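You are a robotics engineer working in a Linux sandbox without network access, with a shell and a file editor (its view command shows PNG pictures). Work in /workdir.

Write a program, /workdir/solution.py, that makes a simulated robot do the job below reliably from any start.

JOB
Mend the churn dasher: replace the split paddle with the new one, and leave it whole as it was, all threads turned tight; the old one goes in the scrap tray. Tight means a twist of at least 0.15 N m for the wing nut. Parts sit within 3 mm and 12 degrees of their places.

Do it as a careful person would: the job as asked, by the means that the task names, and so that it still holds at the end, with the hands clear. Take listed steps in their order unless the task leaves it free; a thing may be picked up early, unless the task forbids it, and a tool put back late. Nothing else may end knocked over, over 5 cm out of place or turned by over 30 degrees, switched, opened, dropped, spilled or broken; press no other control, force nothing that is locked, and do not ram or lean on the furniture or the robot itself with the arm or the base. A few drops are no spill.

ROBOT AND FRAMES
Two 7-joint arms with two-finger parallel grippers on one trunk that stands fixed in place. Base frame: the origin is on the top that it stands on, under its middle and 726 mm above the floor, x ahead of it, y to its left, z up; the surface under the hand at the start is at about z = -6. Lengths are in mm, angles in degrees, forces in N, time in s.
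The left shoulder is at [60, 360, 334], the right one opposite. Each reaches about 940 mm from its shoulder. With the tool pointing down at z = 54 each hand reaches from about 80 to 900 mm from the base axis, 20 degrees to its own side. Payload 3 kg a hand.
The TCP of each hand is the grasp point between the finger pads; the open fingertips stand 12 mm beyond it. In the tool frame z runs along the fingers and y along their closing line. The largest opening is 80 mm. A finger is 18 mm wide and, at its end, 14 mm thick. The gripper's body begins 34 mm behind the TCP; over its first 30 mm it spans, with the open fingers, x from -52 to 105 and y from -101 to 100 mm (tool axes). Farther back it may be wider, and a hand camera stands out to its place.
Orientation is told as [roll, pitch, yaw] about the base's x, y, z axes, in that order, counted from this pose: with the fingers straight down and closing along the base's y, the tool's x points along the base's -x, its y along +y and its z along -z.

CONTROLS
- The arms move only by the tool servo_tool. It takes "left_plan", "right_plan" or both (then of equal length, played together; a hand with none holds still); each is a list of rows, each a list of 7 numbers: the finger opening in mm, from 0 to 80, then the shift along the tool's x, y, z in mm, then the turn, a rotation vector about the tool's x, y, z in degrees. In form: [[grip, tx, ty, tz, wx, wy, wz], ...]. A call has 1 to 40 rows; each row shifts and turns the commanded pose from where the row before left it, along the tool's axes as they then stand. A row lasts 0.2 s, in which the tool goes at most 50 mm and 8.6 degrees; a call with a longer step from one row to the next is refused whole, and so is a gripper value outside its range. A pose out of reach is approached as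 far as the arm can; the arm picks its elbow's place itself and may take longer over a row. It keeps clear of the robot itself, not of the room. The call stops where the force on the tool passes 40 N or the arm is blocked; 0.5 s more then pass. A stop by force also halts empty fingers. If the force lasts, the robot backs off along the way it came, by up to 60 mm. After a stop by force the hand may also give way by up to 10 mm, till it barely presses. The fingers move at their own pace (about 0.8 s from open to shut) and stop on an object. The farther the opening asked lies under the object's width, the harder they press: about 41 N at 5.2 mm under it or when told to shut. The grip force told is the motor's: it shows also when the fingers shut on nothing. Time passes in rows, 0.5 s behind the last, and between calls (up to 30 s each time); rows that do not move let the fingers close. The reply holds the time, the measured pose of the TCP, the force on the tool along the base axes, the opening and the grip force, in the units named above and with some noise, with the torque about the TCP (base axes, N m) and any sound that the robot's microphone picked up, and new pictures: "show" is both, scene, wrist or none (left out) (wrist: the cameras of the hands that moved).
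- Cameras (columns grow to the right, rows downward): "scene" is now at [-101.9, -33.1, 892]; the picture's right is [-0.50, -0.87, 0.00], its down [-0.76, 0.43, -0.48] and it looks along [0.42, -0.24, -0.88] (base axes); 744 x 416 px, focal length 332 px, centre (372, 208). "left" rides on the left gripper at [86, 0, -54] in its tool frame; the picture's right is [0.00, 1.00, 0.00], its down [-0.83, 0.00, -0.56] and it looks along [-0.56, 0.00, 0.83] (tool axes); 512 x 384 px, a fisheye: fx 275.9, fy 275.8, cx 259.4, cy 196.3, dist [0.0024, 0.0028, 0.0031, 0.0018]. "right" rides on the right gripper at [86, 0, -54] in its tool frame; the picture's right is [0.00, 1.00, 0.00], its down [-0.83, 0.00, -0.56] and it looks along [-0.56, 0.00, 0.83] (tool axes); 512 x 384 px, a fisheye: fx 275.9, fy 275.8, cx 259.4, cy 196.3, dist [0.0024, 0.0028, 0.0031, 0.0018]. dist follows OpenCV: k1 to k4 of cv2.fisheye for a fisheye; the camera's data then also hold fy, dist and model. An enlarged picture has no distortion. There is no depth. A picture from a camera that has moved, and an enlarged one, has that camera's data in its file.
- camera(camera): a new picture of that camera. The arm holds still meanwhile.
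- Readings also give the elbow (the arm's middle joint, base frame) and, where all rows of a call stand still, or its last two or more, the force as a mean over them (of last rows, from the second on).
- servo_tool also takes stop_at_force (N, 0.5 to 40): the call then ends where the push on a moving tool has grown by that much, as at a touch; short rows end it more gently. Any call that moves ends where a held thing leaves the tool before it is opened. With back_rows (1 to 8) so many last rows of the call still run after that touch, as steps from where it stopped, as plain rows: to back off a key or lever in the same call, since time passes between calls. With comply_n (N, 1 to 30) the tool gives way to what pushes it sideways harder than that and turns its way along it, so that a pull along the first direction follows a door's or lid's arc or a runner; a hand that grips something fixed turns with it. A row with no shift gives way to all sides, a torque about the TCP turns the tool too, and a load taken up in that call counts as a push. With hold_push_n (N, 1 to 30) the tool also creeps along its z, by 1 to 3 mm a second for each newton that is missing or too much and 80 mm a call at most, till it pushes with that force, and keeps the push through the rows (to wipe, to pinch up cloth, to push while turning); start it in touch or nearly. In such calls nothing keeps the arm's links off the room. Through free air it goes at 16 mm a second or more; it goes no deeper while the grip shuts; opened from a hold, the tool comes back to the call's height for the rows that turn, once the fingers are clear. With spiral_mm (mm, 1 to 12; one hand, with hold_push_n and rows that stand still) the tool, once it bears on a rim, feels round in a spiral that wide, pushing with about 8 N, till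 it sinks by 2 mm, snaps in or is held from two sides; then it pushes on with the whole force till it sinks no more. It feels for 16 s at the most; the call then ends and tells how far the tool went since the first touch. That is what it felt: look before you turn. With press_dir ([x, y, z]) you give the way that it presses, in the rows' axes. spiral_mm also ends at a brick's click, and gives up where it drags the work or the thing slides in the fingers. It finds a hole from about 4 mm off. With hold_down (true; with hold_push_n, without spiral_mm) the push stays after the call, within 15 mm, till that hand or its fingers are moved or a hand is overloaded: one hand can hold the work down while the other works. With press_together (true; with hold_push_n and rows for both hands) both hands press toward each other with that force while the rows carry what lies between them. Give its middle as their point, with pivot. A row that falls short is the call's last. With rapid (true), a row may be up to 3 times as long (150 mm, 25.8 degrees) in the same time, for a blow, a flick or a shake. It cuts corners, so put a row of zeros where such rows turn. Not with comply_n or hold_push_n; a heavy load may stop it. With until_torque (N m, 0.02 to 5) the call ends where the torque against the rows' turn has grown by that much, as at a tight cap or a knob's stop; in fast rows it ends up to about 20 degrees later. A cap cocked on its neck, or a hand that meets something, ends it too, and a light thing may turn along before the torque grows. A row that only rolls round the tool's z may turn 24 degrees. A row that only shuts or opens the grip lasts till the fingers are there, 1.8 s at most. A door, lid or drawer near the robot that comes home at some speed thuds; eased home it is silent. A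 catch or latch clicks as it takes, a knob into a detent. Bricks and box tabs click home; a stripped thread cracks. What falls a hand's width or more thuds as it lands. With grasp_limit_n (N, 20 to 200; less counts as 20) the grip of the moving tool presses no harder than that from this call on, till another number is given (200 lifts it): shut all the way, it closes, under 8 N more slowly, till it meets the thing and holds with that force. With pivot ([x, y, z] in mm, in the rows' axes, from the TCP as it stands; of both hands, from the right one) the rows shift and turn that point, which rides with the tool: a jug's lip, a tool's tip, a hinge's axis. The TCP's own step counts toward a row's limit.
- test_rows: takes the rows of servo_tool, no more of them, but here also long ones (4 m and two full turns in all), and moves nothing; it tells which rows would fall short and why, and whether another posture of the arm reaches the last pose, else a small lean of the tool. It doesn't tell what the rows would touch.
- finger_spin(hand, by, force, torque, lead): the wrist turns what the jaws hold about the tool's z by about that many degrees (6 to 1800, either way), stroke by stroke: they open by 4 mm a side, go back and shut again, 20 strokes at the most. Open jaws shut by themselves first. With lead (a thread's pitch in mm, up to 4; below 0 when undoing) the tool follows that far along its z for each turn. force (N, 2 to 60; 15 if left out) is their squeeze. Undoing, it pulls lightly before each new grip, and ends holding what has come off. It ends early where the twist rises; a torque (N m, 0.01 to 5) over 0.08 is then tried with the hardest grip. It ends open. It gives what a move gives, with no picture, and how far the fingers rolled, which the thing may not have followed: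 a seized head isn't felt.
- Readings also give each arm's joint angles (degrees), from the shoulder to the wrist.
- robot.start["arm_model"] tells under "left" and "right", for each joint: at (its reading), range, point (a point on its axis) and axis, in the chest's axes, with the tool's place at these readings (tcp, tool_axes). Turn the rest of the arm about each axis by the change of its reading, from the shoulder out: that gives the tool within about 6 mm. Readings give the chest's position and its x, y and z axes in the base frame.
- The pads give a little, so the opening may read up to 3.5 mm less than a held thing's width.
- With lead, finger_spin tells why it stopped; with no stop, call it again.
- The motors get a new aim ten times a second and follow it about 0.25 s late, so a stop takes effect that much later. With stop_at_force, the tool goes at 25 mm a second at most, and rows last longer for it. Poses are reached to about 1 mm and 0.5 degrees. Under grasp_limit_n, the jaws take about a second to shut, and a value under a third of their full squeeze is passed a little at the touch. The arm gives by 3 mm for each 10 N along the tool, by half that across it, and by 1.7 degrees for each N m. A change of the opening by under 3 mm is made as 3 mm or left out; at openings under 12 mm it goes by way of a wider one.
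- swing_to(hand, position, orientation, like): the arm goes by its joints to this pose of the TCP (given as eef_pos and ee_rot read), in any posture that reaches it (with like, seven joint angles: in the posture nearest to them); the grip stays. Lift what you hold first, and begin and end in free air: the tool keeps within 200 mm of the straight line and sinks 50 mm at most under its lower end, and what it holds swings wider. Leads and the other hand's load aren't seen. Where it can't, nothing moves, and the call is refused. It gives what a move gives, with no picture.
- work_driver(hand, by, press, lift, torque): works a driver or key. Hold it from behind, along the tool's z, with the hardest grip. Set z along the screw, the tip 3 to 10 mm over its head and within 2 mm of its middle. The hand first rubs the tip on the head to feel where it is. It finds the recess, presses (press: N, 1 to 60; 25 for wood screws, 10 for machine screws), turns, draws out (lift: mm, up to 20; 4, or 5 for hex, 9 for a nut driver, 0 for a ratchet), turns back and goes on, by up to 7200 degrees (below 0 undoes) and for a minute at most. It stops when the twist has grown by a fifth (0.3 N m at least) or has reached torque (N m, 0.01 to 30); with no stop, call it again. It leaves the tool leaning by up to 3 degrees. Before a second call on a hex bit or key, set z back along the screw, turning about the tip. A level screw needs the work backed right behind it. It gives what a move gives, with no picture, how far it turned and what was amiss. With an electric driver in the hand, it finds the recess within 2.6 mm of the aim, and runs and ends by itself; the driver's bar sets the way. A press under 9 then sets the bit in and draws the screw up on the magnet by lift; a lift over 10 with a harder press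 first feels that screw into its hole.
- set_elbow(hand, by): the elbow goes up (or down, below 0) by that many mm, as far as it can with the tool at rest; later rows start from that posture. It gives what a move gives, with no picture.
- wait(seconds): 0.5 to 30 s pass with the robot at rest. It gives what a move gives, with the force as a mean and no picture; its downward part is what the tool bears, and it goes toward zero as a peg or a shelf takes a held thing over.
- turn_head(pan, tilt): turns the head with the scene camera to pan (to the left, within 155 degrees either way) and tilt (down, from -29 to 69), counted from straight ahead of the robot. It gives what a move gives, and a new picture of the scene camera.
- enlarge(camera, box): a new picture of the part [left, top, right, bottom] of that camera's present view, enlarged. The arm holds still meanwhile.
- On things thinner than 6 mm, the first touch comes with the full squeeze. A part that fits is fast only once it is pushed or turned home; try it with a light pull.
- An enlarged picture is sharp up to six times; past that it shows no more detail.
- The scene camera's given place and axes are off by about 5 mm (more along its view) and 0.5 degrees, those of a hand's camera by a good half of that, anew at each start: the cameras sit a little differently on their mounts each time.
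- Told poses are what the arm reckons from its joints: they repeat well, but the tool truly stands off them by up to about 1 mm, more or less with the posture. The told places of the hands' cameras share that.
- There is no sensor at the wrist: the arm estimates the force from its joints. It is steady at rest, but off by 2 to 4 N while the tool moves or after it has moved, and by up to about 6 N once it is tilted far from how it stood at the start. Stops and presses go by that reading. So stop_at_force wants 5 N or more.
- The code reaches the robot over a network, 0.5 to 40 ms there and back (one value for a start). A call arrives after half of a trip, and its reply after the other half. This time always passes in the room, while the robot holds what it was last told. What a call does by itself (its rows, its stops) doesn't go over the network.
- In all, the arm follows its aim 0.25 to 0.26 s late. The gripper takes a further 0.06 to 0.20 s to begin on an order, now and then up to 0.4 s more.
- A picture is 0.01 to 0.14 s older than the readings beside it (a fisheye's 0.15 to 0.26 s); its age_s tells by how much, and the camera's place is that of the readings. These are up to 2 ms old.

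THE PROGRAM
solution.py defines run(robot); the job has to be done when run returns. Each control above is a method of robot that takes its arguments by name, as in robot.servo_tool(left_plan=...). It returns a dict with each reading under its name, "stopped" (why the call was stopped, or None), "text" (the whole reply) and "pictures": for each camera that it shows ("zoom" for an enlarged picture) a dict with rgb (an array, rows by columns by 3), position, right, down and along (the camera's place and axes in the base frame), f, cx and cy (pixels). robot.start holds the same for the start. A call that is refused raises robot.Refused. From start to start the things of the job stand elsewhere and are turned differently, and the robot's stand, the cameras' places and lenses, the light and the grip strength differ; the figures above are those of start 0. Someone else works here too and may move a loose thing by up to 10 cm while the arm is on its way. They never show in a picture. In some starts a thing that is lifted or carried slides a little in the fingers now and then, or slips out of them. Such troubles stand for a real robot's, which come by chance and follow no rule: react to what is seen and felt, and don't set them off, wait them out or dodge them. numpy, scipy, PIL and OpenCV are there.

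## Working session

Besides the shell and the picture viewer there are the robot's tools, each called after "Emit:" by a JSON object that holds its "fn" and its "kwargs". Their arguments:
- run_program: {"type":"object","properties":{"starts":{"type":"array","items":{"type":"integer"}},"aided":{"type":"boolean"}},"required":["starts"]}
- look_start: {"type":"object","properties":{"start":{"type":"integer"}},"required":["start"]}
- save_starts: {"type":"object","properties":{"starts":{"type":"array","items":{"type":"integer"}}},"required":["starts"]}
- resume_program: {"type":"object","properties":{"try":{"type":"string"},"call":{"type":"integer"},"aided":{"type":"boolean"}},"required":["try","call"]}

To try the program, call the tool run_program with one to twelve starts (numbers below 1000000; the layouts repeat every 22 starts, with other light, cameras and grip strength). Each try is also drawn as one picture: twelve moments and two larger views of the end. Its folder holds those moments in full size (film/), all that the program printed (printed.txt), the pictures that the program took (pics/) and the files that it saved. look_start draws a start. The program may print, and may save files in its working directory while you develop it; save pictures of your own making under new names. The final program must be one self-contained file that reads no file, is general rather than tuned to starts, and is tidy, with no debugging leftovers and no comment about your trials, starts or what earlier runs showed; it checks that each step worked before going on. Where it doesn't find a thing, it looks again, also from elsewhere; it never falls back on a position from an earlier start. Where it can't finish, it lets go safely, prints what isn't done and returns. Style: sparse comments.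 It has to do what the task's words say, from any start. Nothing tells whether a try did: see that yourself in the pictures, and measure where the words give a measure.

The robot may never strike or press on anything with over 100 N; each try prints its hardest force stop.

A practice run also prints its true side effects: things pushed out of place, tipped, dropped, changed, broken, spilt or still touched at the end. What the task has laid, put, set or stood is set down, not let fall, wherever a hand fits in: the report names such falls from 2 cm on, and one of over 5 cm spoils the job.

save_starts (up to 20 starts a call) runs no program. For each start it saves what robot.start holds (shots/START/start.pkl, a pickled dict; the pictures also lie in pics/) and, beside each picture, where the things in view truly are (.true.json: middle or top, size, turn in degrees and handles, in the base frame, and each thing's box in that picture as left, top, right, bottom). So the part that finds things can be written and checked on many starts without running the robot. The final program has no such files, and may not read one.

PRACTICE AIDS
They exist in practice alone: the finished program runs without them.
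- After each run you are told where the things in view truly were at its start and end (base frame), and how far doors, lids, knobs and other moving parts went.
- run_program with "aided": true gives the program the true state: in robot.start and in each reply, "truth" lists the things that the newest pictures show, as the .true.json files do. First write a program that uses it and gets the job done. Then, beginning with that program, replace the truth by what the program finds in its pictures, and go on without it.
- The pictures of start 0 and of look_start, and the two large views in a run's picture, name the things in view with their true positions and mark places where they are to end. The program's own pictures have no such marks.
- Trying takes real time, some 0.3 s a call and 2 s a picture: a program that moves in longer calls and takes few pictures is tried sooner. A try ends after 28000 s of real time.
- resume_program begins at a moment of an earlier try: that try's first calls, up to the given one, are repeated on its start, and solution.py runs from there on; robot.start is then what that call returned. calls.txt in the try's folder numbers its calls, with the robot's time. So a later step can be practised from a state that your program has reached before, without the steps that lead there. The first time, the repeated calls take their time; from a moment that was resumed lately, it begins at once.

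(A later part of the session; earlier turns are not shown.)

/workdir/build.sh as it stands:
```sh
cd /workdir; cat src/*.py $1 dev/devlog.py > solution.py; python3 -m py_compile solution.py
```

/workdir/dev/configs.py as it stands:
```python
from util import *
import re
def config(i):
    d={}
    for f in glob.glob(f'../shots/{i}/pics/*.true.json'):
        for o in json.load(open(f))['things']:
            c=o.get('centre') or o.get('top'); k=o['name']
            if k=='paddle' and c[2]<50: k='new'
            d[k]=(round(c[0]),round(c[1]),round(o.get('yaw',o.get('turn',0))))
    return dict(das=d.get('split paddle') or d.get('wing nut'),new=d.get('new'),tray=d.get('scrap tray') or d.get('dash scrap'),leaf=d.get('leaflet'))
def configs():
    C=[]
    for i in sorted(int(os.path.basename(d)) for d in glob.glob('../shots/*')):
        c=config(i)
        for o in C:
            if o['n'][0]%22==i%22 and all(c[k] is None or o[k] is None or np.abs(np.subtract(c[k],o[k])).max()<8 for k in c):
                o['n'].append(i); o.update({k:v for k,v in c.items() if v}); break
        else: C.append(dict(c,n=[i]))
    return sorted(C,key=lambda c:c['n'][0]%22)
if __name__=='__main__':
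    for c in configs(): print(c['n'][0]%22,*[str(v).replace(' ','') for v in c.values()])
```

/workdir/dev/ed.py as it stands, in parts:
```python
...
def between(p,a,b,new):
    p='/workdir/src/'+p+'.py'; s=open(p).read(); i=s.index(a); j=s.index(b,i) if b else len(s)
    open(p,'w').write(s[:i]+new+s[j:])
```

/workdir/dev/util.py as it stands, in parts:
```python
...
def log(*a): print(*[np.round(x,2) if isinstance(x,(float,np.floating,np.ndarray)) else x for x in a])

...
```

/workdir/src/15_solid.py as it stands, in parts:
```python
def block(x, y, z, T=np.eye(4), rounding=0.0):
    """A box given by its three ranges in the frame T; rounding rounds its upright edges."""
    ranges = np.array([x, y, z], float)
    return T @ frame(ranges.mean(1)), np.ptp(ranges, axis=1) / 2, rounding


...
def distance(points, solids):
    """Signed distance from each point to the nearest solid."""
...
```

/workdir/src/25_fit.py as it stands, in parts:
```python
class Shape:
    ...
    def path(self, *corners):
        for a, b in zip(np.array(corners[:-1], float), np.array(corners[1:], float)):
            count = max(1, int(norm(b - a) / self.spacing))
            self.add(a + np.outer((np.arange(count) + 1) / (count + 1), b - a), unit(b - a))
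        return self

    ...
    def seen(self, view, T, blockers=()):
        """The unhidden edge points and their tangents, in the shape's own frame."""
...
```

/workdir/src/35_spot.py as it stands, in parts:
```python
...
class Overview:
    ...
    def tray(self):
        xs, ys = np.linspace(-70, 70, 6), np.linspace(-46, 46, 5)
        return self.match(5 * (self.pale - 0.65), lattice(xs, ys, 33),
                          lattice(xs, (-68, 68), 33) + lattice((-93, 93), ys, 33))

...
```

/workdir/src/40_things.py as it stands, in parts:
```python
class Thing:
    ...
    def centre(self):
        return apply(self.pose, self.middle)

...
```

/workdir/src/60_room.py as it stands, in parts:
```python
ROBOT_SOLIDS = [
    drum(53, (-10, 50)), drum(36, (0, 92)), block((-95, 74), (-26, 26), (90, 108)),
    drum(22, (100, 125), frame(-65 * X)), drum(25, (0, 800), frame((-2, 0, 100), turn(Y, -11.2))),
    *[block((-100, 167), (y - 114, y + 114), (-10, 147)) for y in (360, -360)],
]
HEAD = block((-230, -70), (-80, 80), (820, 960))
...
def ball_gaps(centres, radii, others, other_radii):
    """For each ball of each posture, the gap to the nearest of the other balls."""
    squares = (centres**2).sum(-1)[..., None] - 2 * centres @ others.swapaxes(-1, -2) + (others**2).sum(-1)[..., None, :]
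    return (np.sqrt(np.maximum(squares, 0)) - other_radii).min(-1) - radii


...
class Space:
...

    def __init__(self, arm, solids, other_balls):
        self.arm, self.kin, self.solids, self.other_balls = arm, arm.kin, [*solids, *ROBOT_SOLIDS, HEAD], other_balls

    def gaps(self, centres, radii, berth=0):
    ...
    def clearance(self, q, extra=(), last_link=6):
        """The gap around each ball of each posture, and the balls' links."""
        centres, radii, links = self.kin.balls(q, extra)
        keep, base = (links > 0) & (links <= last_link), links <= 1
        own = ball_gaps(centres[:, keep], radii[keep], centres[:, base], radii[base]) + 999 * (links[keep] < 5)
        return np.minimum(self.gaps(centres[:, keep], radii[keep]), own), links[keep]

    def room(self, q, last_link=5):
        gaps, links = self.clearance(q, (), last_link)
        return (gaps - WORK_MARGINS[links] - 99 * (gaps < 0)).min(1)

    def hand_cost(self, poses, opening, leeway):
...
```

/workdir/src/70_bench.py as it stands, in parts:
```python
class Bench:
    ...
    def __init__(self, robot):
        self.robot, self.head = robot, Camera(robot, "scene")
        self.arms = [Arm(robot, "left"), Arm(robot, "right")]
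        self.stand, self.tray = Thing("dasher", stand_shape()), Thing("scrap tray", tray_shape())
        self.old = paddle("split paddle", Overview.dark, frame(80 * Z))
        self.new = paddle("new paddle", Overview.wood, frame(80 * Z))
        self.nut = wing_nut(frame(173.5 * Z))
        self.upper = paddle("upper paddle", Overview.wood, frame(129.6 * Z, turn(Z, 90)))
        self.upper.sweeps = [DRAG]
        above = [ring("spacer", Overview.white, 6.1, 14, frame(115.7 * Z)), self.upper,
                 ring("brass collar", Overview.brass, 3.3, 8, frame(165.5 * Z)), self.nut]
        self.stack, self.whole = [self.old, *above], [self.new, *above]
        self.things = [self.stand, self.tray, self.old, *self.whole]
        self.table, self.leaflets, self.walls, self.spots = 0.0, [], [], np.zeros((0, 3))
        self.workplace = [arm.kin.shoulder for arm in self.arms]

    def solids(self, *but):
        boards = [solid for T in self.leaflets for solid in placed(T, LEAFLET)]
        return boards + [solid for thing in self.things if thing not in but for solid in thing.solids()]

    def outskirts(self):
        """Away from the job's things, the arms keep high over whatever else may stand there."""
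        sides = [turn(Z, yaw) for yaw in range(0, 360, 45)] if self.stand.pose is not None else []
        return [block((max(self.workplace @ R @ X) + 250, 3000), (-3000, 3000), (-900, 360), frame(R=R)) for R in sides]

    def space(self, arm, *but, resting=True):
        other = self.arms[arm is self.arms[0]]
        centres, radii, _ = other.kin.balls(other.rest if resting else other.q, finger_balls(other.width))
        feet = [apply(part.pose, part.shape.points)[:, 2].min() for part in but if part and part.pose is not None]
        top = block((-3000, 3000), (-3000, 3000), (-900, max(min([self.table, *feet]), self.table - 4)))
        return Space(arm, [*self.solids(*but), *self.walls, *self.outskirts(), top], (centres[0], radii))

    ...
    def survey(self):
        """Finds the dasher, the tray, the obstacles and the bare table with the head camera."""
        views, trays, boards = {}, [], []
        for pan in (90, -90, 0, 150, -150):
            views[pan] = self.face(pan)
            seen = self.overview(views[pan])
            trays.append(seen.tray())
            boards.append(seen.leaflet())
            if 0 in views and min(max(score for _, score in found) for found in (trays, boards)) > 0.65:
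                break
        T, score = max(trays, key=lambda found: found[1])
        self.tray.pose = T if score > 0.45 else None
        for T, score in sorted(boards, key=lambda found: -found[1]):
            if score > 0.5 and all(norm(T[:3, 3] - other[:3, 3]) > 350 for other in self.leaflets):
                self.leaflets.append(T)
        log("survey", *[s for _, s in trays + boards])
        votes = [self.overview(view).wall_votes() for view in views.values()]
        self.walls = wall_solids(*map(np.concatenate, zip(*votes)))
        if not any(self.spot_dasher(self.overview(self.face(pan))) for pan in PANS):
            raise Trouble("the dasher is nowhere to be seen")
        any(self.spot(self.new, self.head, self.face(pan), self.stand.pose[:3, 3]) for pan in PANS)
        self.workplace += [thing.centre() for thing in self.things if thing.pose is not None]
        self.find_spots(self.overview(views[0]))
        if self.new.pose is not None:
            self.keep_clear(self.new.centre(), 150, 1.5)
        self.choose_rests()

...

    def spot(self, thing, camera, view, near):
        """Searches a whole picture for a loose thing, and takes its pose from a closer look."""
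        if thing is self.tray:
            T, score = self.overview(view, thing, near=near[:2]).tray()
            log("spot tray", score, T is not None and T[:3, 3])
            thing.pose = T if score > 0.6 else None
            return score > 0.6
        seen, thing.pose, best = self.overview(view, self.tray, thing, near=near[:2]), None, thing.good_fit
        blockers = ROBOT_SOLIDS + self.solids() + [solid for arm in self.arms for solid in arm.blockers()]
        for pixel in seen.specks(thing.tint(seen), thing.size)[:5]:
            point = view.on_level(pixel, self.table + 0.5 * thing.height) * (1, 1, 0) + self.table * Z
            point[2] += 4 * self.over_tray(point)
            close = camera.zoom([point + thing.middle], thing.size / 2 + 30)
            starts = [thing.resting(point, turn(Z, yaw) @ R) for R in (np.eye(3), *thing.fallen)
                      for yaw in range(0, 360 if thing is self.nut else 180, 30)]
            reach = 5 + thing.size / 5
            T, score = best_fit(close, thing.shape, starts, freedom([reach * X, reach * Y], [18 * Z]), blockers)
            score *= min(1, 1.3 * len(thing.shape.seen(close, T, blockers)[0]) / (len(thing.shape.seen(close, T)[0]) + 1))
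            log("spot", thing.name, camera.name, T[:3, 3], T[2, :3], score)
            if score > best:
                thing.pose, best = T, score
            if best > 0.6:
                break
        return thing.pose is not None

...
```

View /tmp/m.png

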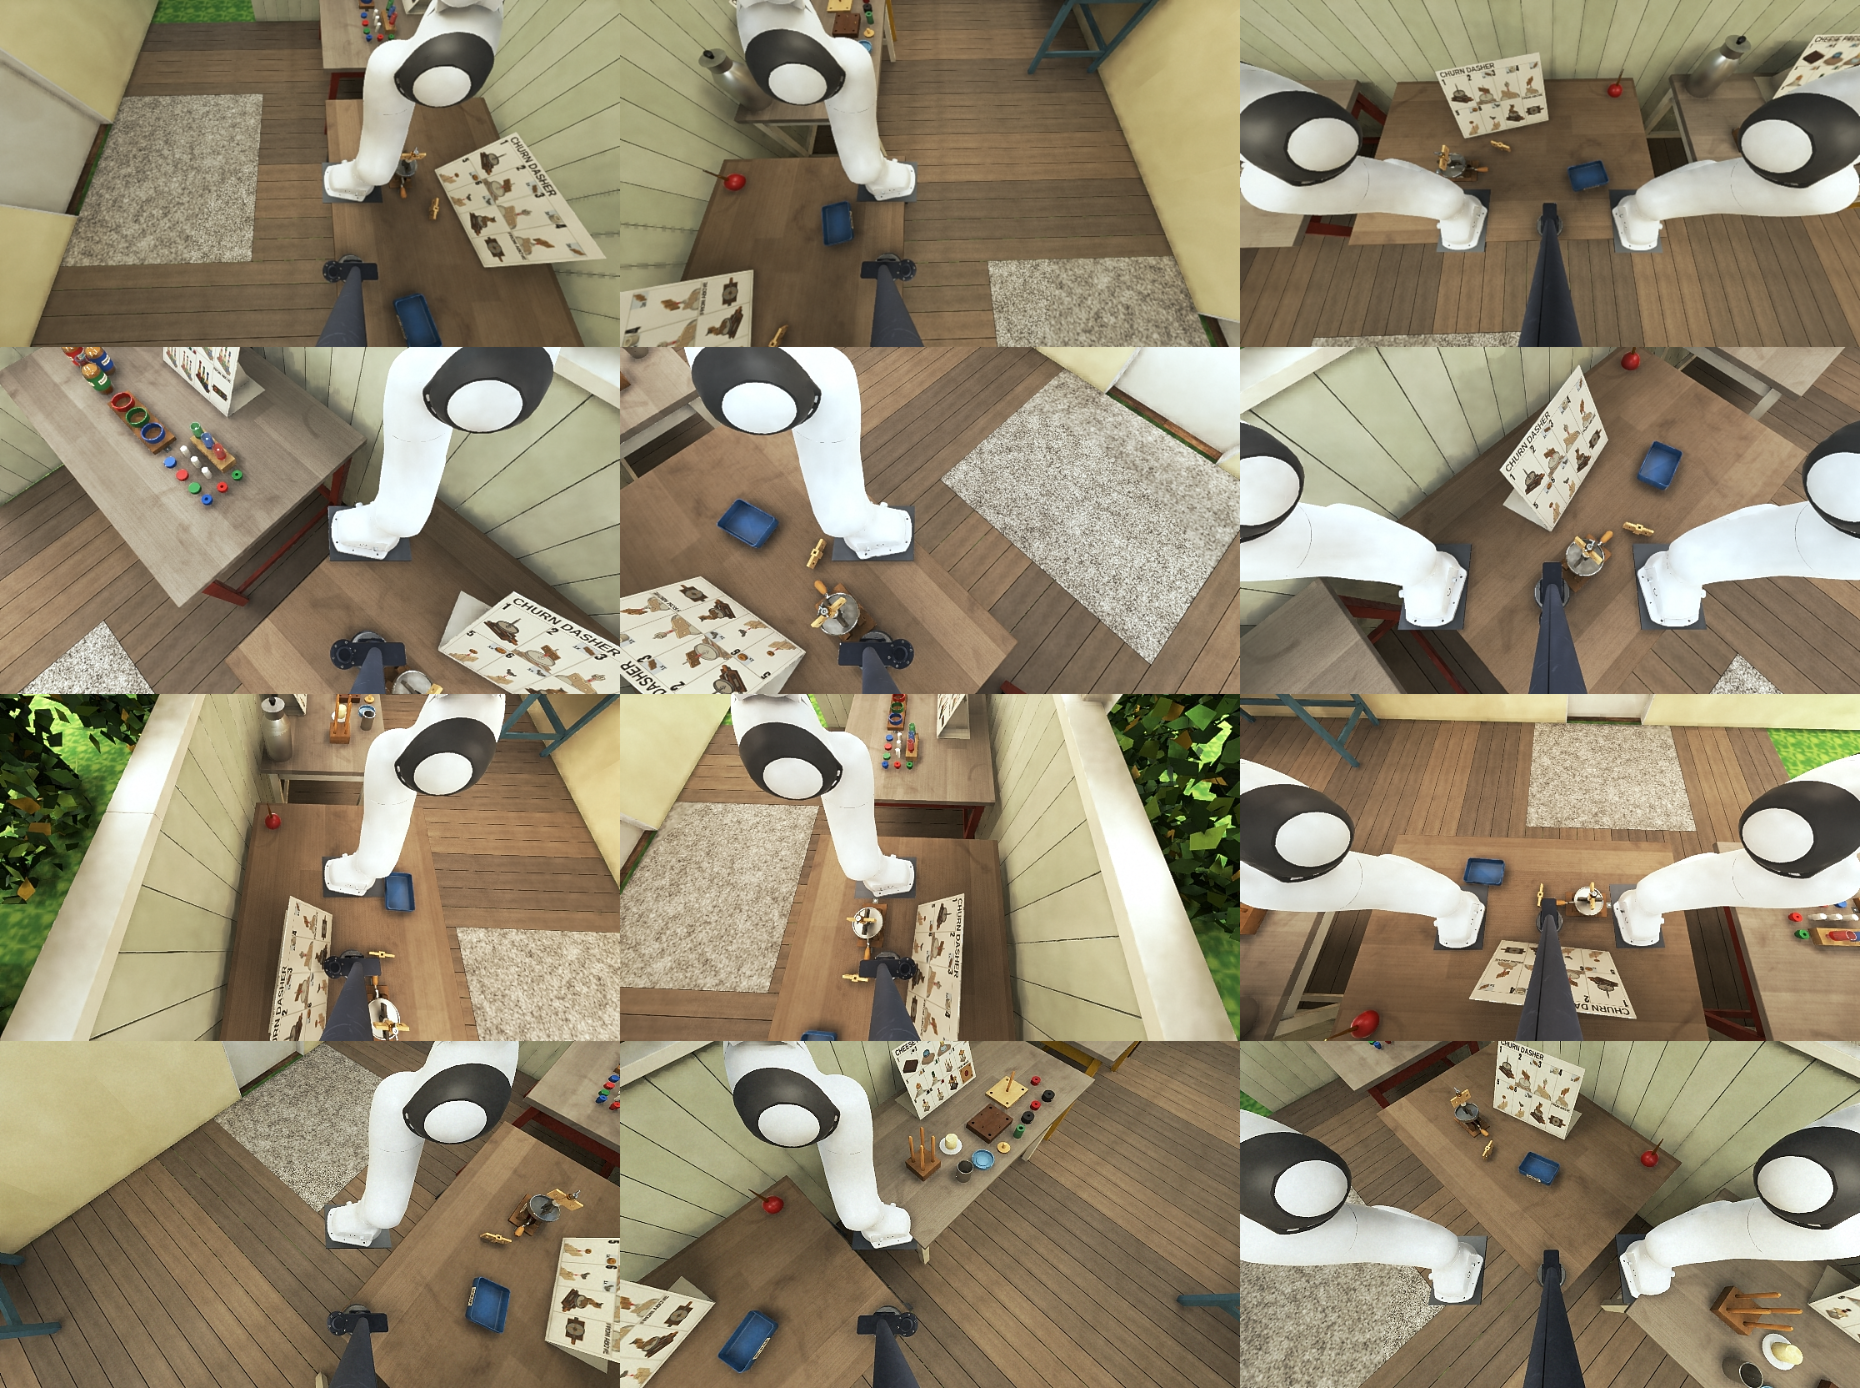

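```bash
cd /workdir && python3 - <<'E'
import sys; sys.path.insert(0,'dev'); from ed import *
sub('70_bench',
('''        self.table, self.leaflets, self.walls, self.spots = 0.0, [], [], np.zeros((0, 3))
        self.workplace = [arm.kin.shoulder for arm in self.arms]
''','''        self.table, self.leaflets, self.walls, self.workplace, self.spots = 0.0, [], [], [], np.zeros((0, 3))
'''),
('''the arms keep high''','''the hands keep high'''),
('''if self.stand.pose is not None else []
        return [block((max(self.workplace @ R @ X) + 250''','''if self.workplace else []
        return [block((max(self.workplace @ R @ X) + 330'''),
('''[*self.solids(*but), *self.walls, *self.outskirts(), top], ''','''[*self.solids(*but), *self.walls, top], self.outskirts(), '''),
('''        self.workplace += [thing''','''        self.workplace = [thing'''))
sub('60_room',
('''    def __init__(self, arm, solids, other_balls):
        self.arm, self.kin, self.solids, self.other_balls = arm, arm.kin, [*solids, *ROBOT_SOLIDS, HEAD], other_balls
''','''    def __init__(self, arm, solids, outskirts, other_balls):
        self.arm, self.kin, self.solids = arm, arm.kin, [*solids, *ROBOT_SOLIDS, HEAD]
        self.outskirts, self.other_balls = outskirts, other_balls
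'''))
between('60_room','''        keep, base = (links > 0)''','''    def room(''',
'''        keep, base = (links > 0) & (links <= last_link), links <= 1
        gaps, hand = self.gaps(centres[:, keep], radii[keep]), keep & (links >= 5)
        own = ball_gaps(centres[:, hand], radii[hand], centres[:, base], radii[base])
        afield = distance(centres[:, hand], self.outskirts) - radii[hand]
        gaps[:, hand[keep]] = np.min([gaps[:, hand[keep]], own, afield], axis=0)
        return gaps, links[keep]

''')
E
sh build.sh; cd dev; export OMP_NUM_THREADS=1; (python3 sim2.py 6 140 0 1 2 3 4 114 5 7 8 9 10 120 > /tmp/a.txt 2>&1 &  python3 sim2.py 11 12 122 13 14 15 16 17 18 19 107 20 21 > /tmp/b.txt 2>&1; wait); cat /tmp/a.txt /tmp/b.txt | sed 's/ ([^)]*)//g'
```

```text
6 39s [85, 24] | wing  l0 23 | brass l45 8 | upper r45 10 | space r45 10 | split l25 8 | new p l25 12 | space r45 8 | upper r45 6 | brass r45 6 | wing  l0 20
140 13s [3, 24] | wing  r0 17 | brass r45 6 | upper l45 8 | space l45 8 | split r0 29 | new p r0 23 | space r45 6 | upper l45 7 | brass l45 6 | wing  r0 18
0 24s [24, 24] | wing  l0 9 | brass l45 8 | upper l25 8 | space l45 9 | split r25 11 | new p l25 8 | space l45 6 | upper l25 6 | brass l45 7 | wing  l0 7
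1 18s [24, 24] | wing  r0 5 | brass r45 6 | upper r0 6 | space r45 8 | split l40 11 | new p r0 14 | space r45 6 | upper r0 4 | brass r45 5 | wing  r0 4
2 30s [83, 24] | wing  r0 14 | brass r45 7 | upper r25 7 | space r45 8 | split l25 9 | split r45 8 | new p l45 7 | space r45 8 | upper r25 5 | brass r45 5 | wing  r0 12
3 17s [82, 24] | wing  l0 8 | brass l45 4 | upper l40 6 | space l45 6 | split l25 7 | new p l25 8 | space l45 4 | upper l40 4 | brass l45 4 | wing  l0 5
4 22s [24, 68] | wing  l0 13 | brass l45 7 | upper l45 8 | space l45 8 | split l25 9 | new p l25 7 | space l45 7 | upper l40 5 | brass l45 5 | wing  l0 10
114 21s [24, 24] | wing  l0 7 | brass l45 6 | upper l40 7 | space l45 7 | split l25 7 | new p l25 6 | space l45 4 | upper l40 5 | brass l45 4 | wing  l0 5
5 27s [24, 24] | wing  r0 4 | brass r45 4 | upper r40 5 | space r45 6 | split r45 8 | new p l25 13 | space l45 5 | upper l40 5 | brass l45 4 | wing  r0 5
7 17s [24, 24] | wing  r0 5 | brass r45 7 | upper r0 8 | space r45 9 | split r0 14 | new p r0 9 | space r45 6 | upper r0 6 | brass r45 4 | wing  r0 4
8 23s [84, 24] | wing  l0 16 | brass l45 5 | upper l40 7 | space l45 8 | split l40 8 | split r0 6 | new p l40 6 | space l45 6 | upper l40 5 | brass l45 4 | wing  l0 14
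9 19s [24, 24] | wing  r0 4 | brass r45 5 | upper r40 5 | space r45 6 | split r25 9 | new p r25 5 | space r45 5 | upper r40 4 | brass r45 4 | wing  r0 3
10 22s [24, 24] | wing  l0 5 | brass l45 5 | upper l40 6 | space l45 7 | split l45 7 | new p l25 7 | space l45 5 | upper l40 4 | brass l45 4 | wing  l0 4
120 24s [24, 66] | wing  l0 8 | brass l45 6 | upper l40 7 | space l45 7 | split r25 7 | new p r25 7 | space l45 7 | upper l40 5 | brass l45 4 | wing  l0 6
11 24s [24, 24] | wing  r0 4 | brass r45 4 | upper r40 5 | space r45 5 | split r25 7 | new p r0 11 | space r45 4 | upper r25 4 | brass r45 3 | wing  r0 3
12 18s [24, 24] | wing  r0 4 | brass r45 5 | upper r40 5 | space r45 5 | split r45 9 | new p r45 6 | space r45 5 | upper r25 4 | brass r45 3 | wing  r0 3
122 52s [24, 24] | wing  r0 5 | brass r45 5 | upper r25 5 | space r45 6 | split r0 19 | new p r0 16 | space r45 6 | upper r25 4 | brass r45 3 | wing  r0 4
13 27s [24, 24] | wing  r0 5 | brass r45 5 | upper r0 6 | space r45 7 | split r25 8 | new p r40 6 | space r45 4 | upper r0 4 | brass r45 5 | wing  r0 4
14 24s [24, 66] | wing  l0 8 | brass l45 7 | upper l40 9 | space l45 9 | split r25 8 | new p r0 9 | space l45 7 | upper l25 6 | brass l45 5 | wing  l0 7
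15 25s [81, 24] | wing  l0 11 | brass l45 6 | upper l40 7 | space l45 7 | split l25 6 | new p l45 5 | space l45 4 | upper l40 5 | brass l45 4 | wing  l0 9
16 19s [24, 24] | wing  r0 5 | brass r45 5 | upper r40 5 | space r45 7 | split r45 9 | new p l40 7 | space l45 5 | upper l40 6 | brass l45 4 | wing  r0 5
17 19s [82, 24] | wing  l0 11 | brass l45 5 | upper l40 6 | space l45 6 | split l25 7 | new p l40 4 | space l45 5 | upper l40 5 | brass l45 4 | wing  l0 10
18 26s [83, 24] | wing  r0 13 | brass r45 7 | upper r25 7 | space r45 8 | split l45 10 | new p l25 6 | space l45 5 | upper l25 5 | brass l45 4 | wing  l0 11
19 28s [24, 24] | wing  r0 5 | brass r45 5 | upper r40 5 | space r45 5 | split r45 10 | new p l25 9 | space l45 5 | upper l40 5 | brass l45 4 | wing  r0 5
107 27s [24, 24] | wing  r0 4 | brass r45 5 | upper r40 5 | space r45 6 | split r45 8 | new p r60 11 | new p r25 7 | space r45 5 | upper r40 4 | brass r45 4 | wing  r0 3
20 25s [24, 24] | wing  r0 5 | brass r45 6 | upper r25 5 | space r45 7 | split r25 8 | new p r40 5 | space r45 6 | upper r25 4 | brass r45 4 | wing  r0 4
21 19s [24, 87] | wing  l0 7 | brass l45 6 | upper l40 7 | space l45 8 | split r25 14 | new p r40 11 | space r45 5 | upper l40 5 | brass l45 4 | wing  l0 5
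```

```bash
cd /workdir && python3 - <<'E'
import sys; sys.path.insert(0,'dev'); from ed import *
between('70_bench','''    def spot(self, thing''','''        seen, thing.pose, best''',
'''    def spot_tray(self, seen):
        T, score = seen.tray()
        log("spot tray", score, T is not None and T[:3, 3])
        if score > 0.6:
            self.tray.pose = T
            self.workplace.append(self.tray.centre())
        return score > 0.6

    def spot(self, thing, camera, view, near):
        """Searches a whole picture for a loose thing, and takes its pose from a closer look."""
''')
sub('70_bench',
('''        blockers = ROBOT_SOLIDS + self.solids() + [solid for arm''','''        if thing is self.tray:
            return self.spot_tray(seen)
        blockers = ROBOT_SOLIDS + self.solids() + [solid for arm'''))
E
sh build.sh; cat dev/configs.py; du -sh runs shots; df -h . | tail -1
```

```text
from util import *
import re
def config(i):
    d={}
    for f in glob.glob(f'../shots/{i}/pics/*.true.json'):
        for o in json.load(open(f))['things']:
            c=o.get('centre') or o.get('top'); k=o['name']
            if k=='paddle' and c[2]<50: k='new'
            d[k]=(round(c[0]),round(c[1]),round(o.get('yaw',o.get('turn',0))))
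    return dict(das=d.get('split paddle') or d.get('wing nut'),new=d.get('new'),tray=d.get('scrap tray') or d.get('dash scrap'),leaf=d.get('leaflet'))
def configs():
    C=[]
    for i in sorted(int(os.path.basename(d)) for d in glob.glob('../shots/*')):
        c=config(i)
        for o in C:
            if o['n'][0]%22==i%22 and all(c[k] is None or o[k] is None or np.abs(np.subtract(c[k],o[k])).max()<8 for k in c):
                o['n'].append(i); o.update({k:v for k,v in c.items() if v}); break
        else: C.append(dict(c,n=[i]))
    return sorted(C,key=lambda c:c['n'][0]%22)
if __name__=='__main__':
    for c in configs(): print(c['n'][0]%22,*[str(v).replace(' ','') for v in c.values()])
5.1G	runs
314M	shots
/dev/vda        252G  6.9G   75G   9% /
```

Emit:
{"fn": "save_starts", "kwargs": {"starts": [1000,1001,1002,1003,1004,1005,1006,1007,1008,1009,1010,1011,1012,1013,1014,1015,1016,1017,1018,1019]}}

```text
shots/1000: start.pkl, pics/000_scene.true.json, pics/000_right.true.json, pics/000_left.true.json
shots/1001: start.pkl, pics/000_scene.true.json, pics/000_right.true.json, pics/000_left.true.json
shots/1002: start.pkl, pics/000_scene.true.json, pics/000_right.true.json, pics/000_left.true.json
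shots/1003: start.pkl, pics/000_scene.true.json, pics/000_right.true.json, pics/000_left.true.json
shots/1004: start.pkl, pics/000_scene.true.json, pics/000_right.true.json, pics/000_left.true.json
shots/1005: start.pkl, pics/000_scene.true.json, pics/000_right.true.json, pics/000_left.true.json
shots/1006: start.pkl, pics/000_scene.true.json, pics/000_right.true.json, pics/000_left.true.json
shots/1007: start.pkl, pics/000_scene.true.json, pics/000_right.true.json, pics/000_left.true.json
shots/1008: start.pkl, pics/000_scene.true.json, pics/000_right.true.json, pics/000_left.true.json
shots/1009: start.pkl, pics/000_scene.true.json, pics/000_right.true.json, pics/000_left.true.json
shots/1010: start.pkl, pics/000_scene.true.json, pics/000_right.true.json, pics/000_left.true.json
shots/1011: start.pkl, pics/000_scene.true.json, pics/000_right.true.json, pics/000_left.true.json
shots/1012: start.pkl, pics/000_scene.true.json, pics/000_right.true.json, pics/000_left.true.json
shots/1013: start.pkl, pics/000_scene.true.json, pics/000_right.true.json, pics/000_left.true.json
shots/1014: start.pkl, pics/000_scene.true.json, pics/000_right.true.json, pics/000_left.true.json
shots/1015: start.pkl, pics/000_scene.true.json, pics/000_right.true.json, pics/000_left.true.json
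shots/1016: start.pkl, pics/000_scene.true.json, pics/000_right.true.json, pics/000_left.true.json
shots/1017: start.pkl, pics/000_scene.true.json, pics/000_right.true.json, pics/000_left.true.json
shots/1018: start.pkl, pics/000_scene.true.json, pics/000_right.true.json, pics/000_left.true.json
shots/1019: start.pkl, pics/000_scene.true.json, pics/000_right.true.json, pics/000_left.true.json
```

Emit:
{"fn": "save_starts", "kwargs": {"starts": [1020,1021,1022,1023,1024,1025,1026,1027,1028,1029,1030,1031,1032,1033,1034,1035,1036,1037,1038,1039]}}

```text
shots/1020: start.pkl, pics/000_scene.true.json, pics/000_right.true.json, pics/000_left.true.json
shots/1021: start.pkl, pics/000_scene.true.json, pics/000_right.true.json, pics/000_left.true.json
shots/1022: start.pkl, pics/000_scene.true.json, pics/000_right.true.json, pics/000_left.true.json
shots/1023: start.pkl, pics/000_scene.true.json, pics/000_right.true.json, pics/000_left.true.json
shots/1024: start.pkl, pics/000_scene.true.json, pics/000_right.true.json, pics/000_left.true.json
shots/1025: start.pkl, pics/000_scene.true.json, pics/000_right.true.json, pics/000_left.true.json
shots/1026: start.pkl, pics/000_scene.true.json, pics/000_right.true.json, pics/000_left.true.json
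shots/1027: start.pkl, pics/000_scene.true.json, pics/000_right.true.json, pics/000_left.true.json
shots/1028: start.pkl, pics/000_scene.true.json, pics/000_right.true.json, pics/000_left.true.json
shots/1029: start.pkl, pics/000_scene.true.json, pics/000_right.true.json, pics/000_left.true.json
shots/1030: start.pkl, pics/000_scene.true.json, pics/000_right.true.json, pics/000_left.true.json
shots/1031: start.pkl, pics/000_scene.true.json, pics/000_right.true.json, pics/000_left.true.json
shots/1032: start.pkl, pics/000_scene.true.json, pics/000_right.true.json, pics/000_left.true.json
shots/1033: start.pkl, pics/000_scene.true.json, pics/000_right.true.json, pics/000_left.true.json
shots/1034: start.pkl, pics/000_scene.true.json, pics/000_right.true.json, pics/000_left.true.json
shots/1035: start.pkl, pics/000_scene.true.json, pics/000_right.true.json, pics/000_left.true.json
shots/1036: start.pkl, pics/000_scene.true.json, pics/000_right.true.json, pics/000_left.true.json
shots/1037: start.pkl, pics/000_scene.true.json, pics/000_right.true.json, pics/000_left.true.json
shots/1038: start.pkl, pics/000_scene.true.json, pics/000_right.true.json, pics/000_left.true.json
shots/1039: start.pkl, pics/000_scene.true.json, pics/000_right.true.json, pics/000_left.true.json
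```

Emit:
{"fn": "save_starts", "kwargs": {"starts": [1040,1041,1042,1043,1044,1045,1046,1047,1048,1049,1050,1051,1052,1053,1054,1055,1056,1057,1058,1059]}}

```text
shots/1040: start.pkl, pics/000_scene.true.json, pics/000_right.true.json, pics/000_left.true.json
shots/1041: start.pkl, pics/000_scene.true.json, pics/000_right.true.json, pics/000_left.true.json
shots/1042: start.pkl, pics/000_scene.true.json, pics/000_right.true.json, pics/000_left.true.json
shots/1043: start.pkl, pics/000_scene.true.json, pics/000_right.true.json, pics/000_left.true.json
shots/1044: start.pkl, pics/000_scene.true.json, pics/000_right.true.json, pics/000_left.true.json
shots/1045: start.pkl, pics/000_scene.true.json, pics/000_right.true.json, pics/000_left.true.json
shots/1046: start.pkl, pics/000_scene.true.json, pics/000_right.true.json, pics/000_left.true.json
shots/1047: start.pkl, pics/000_scene.true.json, pics/000_right.true.json, pics/000_left.true.json
shots/1048: start.pkl, pics/000_scene.true.json, pics/000_right.true.json, pics/000_left.true.json
shots/1049: start.pkl, pics/000_scene.true.json, pics/000_right.true.json, pics/000_left.true.json
shots/1050: start.pkl, pics/000_scene.true.json, pics/000_right.true.json, pics/000_left.true.json
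shots/1051: start.pkl, pics/000_scene.true.json, pics/000_right.true.json, pics/000_left.true.json
shots/1052: start.pkl, pics/000_scene.true.json, pics/000_right.true.json, pics/000_left.true.json
shots/1053: start.pkl, pics/000_scene.true.json, pics/000_right.true.json, pics/000_left.true.json
shots/1054: start.pkl, pics/000_scene.true.json, pics/000_right.true.json, pics/000_left.true.json
shots/1055: start.pkl, pics/000_scene.true.json, pics/000_right.true.json, pics/000_left.true.json
shots/1056: start.pkl, pics/000_scene.true.json, pics/000_right.true.json, pics/000_left.true.json
shots/1057: start.pkl, pics/000_scene.true.json, pics/000_right.true.json, pics/000_left.true.json
shots/1058: start.pkl, pics/000_scene.true.json, pics/000_right.true.json, pics/000_left.true.json
shots/1059: start.pkl, pics/000_scene.true.json, pics/000_right.true.json, pics/000_left.true.json
```

Emit:
{"fn": "save_starts", "kwargs": {"starts": [1060,1061,1062,1063,1064,1065,1066,1067,1068,1069,1070,1071,1072,1073,1074,1075,1076,1077,1078,1079]}}

```text
shots/1060: start.pkl, pics/000_scene.true.json, pics/000_right.true.json, pics/000_left.true.json
shots/1061: start.pkl, pics/000_scene.true.json, pics/000_right.true.json, pics/000_left.true.json
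shots/1062: start.pkl, pics/000_scene.true.json, pics/000_right.true.json, pics/000_left.true.json
shots/1063: start.pkl, pics/000_scene.true.json, pics/000_right.true.json, pics/000_left.true.json
shots/1064: start.pkl, pics/000_scene.true.json, pics/000_right.true.json, pics/000_left.true.json
shots/1065: start.pkl, pics/000_scene.true.json, pics/000_right.true.json, pics/000_left.true.json
shots/1066: start.pkl, pics/000_scene.true.json, pics/000_right.true.json, pics/000_left.true.json
shots/1067: start.pkl, pics/000_scene.true.json, pics/000_right.true.json, pics/000_left.true.json
shots/1068: start.pkl, pics/000_scene.true.json, pics/000_right.true.json, pics/000_left.true.json
shots/1069: start.pkl, pics/000_scene.true.json, pics/000_right.true.json, pics/000_left.true.json
shots/1070: start.pkl, pics/000_scene.true.json, pics/000_right.true.json, pics/000_left.true.json
shots/1071: start.pkl, pics/000_scene.true.json, pics/000_right.true.json, pics/000_left.true.json
shots/1072: start.pkl, pics/000_scene.true.json, pics/000_right.true.json, pics/000_left.true.json
shots/1073: start.pkl, pics/000_scene.true.json, pics/000_right.true.json, pics/000_left.true.json
shots/1074: start.pkl, pics/000_scene.true.json, pics/000_right.true.json, pics/000_left.true.json
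shots/1075: start.pkl, pics/000_scene.true.json, pics/000_right.true.json, pics/000_left.true.json
shots/1076: start.pkl, pics/000_scene.true.json, pics/000_right.true.json, pics/000_left.true.json
shots/1077: start.pkl, pics/000_scene.true.json, pics/000_right.true.json, pics/000_left.true.json
shots/1078: start.pkl, pics/000_scene.true.json, pics/000_right.true.json, pics/000_left.true.json
shots/1079: start.pkl, pics/000_scene.true.json, pics/000_right.true.json, pics/000_left.true.json
```

```bash
cd /workdir/dev; python3 configs.py
```

```text
0 (147,-93,-40) (309,-260,-102) (531,-424,-14) (522,-99,-34) [0,110,132,154,176,1012,1034,1056,1078]
1 (328,351,-128) (47,131,-125) (63,-138,-122) (479,60,-108) [1,111,133,155,177,1013,1035,1057,1079]
2 (110,-88,-39) (246,-361,55) (452,-523,-14) (536,-160,-40) [2,112,134,156,178,1014,1036,1058]
3 (124,-107,-41) (265,-57,109) (543,-389,-32) (569,-18,-53) [3,113,135,157,179,1015,1037,1059]
4 (353,399,-128) (361,248,119) (235,138,-100) (510,74,-114) [4,158]
4 (424,407,-128) (431,257,119) (306,147,-100) (580,82,-114) [114,136,1016,1038,1060]
5 (242,121,-94) (182,-57,-147) (300,-348,-110) (538,-223,-102) [5,115,137,159,1017,1039,1061]
6 (97,-97,-45) (203,-280,-110) (442,-383,-28) (429,-22,-31) [6,116,138,1040,1062]
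6 (753,395,-135) (570,290,160) (467,50,-118) (828,64,-121) [160,1018]
7 (275,367,-93) (178,185,-130) (150,-114,-80) (563,97,-85) [7,117,139,161,1019,1041,1063]
8 (106,-96,-43) (321,-140,-66) (499,-526,-31) (457,3,-30) [8,118,1020]
8 (242,414,-88) (363,231,-111) (216,-168,-76) (560,235,-75) [140,162,1042,1064]
9 (288,274,-97) (173,37,43) (115,-168,-113) (560,-64,-108) [9,119,141,163,1021,1043,1065]
10 (459,405,-133) (517,257,113) (279,184,-112) (593,-7,-122) [10]
10 (388,403,-133) (447,255,113) (208,182,-112) (523,-9,-122) [120,142,164,1000,1022,1044,1066]
11 (216,132,-88) (91,45,-80) (369,-310,-97) (602,-92,-92) [11,121,143,165,1001,1023,1045,1067]
12 (225,198,-96) (336,155,98) (172,-199,-82) None [12,100,144,166,1002,1024,1046,1068]
12 (235,298,-96) (346,255,98) (183,-99,-82) (625,139,-99) [122]
13 (217,105,-94) (165,-151,-105) (307,-303,-62) (576,-124,-80) [13,101,123,145,167,1003,1025,1047,1069]
14 (390,406,-132) (243,283,-131) (116,102,-133) (465,112,-129) [14,102,124,146,168,1004,1026,1048,1070]
15 (123,-79,-38) (271,-135,110) (514,-271,-38) (566,-16,-50) [15,103,125,147,169,1005,1027,1049,1071]
16 (228,152,-87) (152,-29,108) (252,-398,-117) (566,59,-74) [16,104,126,148,170,1006,1028,1050,1072]
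17 (124,-99,-39) (285,-162,124) (547,-372,-53) (552,10,-39) [17,105,127,149,171,1007,1029,1051,1073]
18 (115,-87,-40) (329,-366,109) (526,-427,-47) (517,-64,-58) [18,106,128,150,172,1008,1030,1052,1074]
19 (267,168,-93) (84,-81,107) (259,-421,-128) (597,28,-96) [19,151,173,1009,1053,1075]
19 (271,268,-93) (89,19,107) (264,-321,-128) (602,129,-96) [107,129,1031]
20 (258,163,-94) (218,-118,-70) (354,-336,-63) (556,38,-81) [20,108,130,152,174,1010,1032,1054,1076]
21 (70,-153,88) (107,36,-8) (216,279,85) None [21,109,131,153,175,1011,1033,1055,1077]
```

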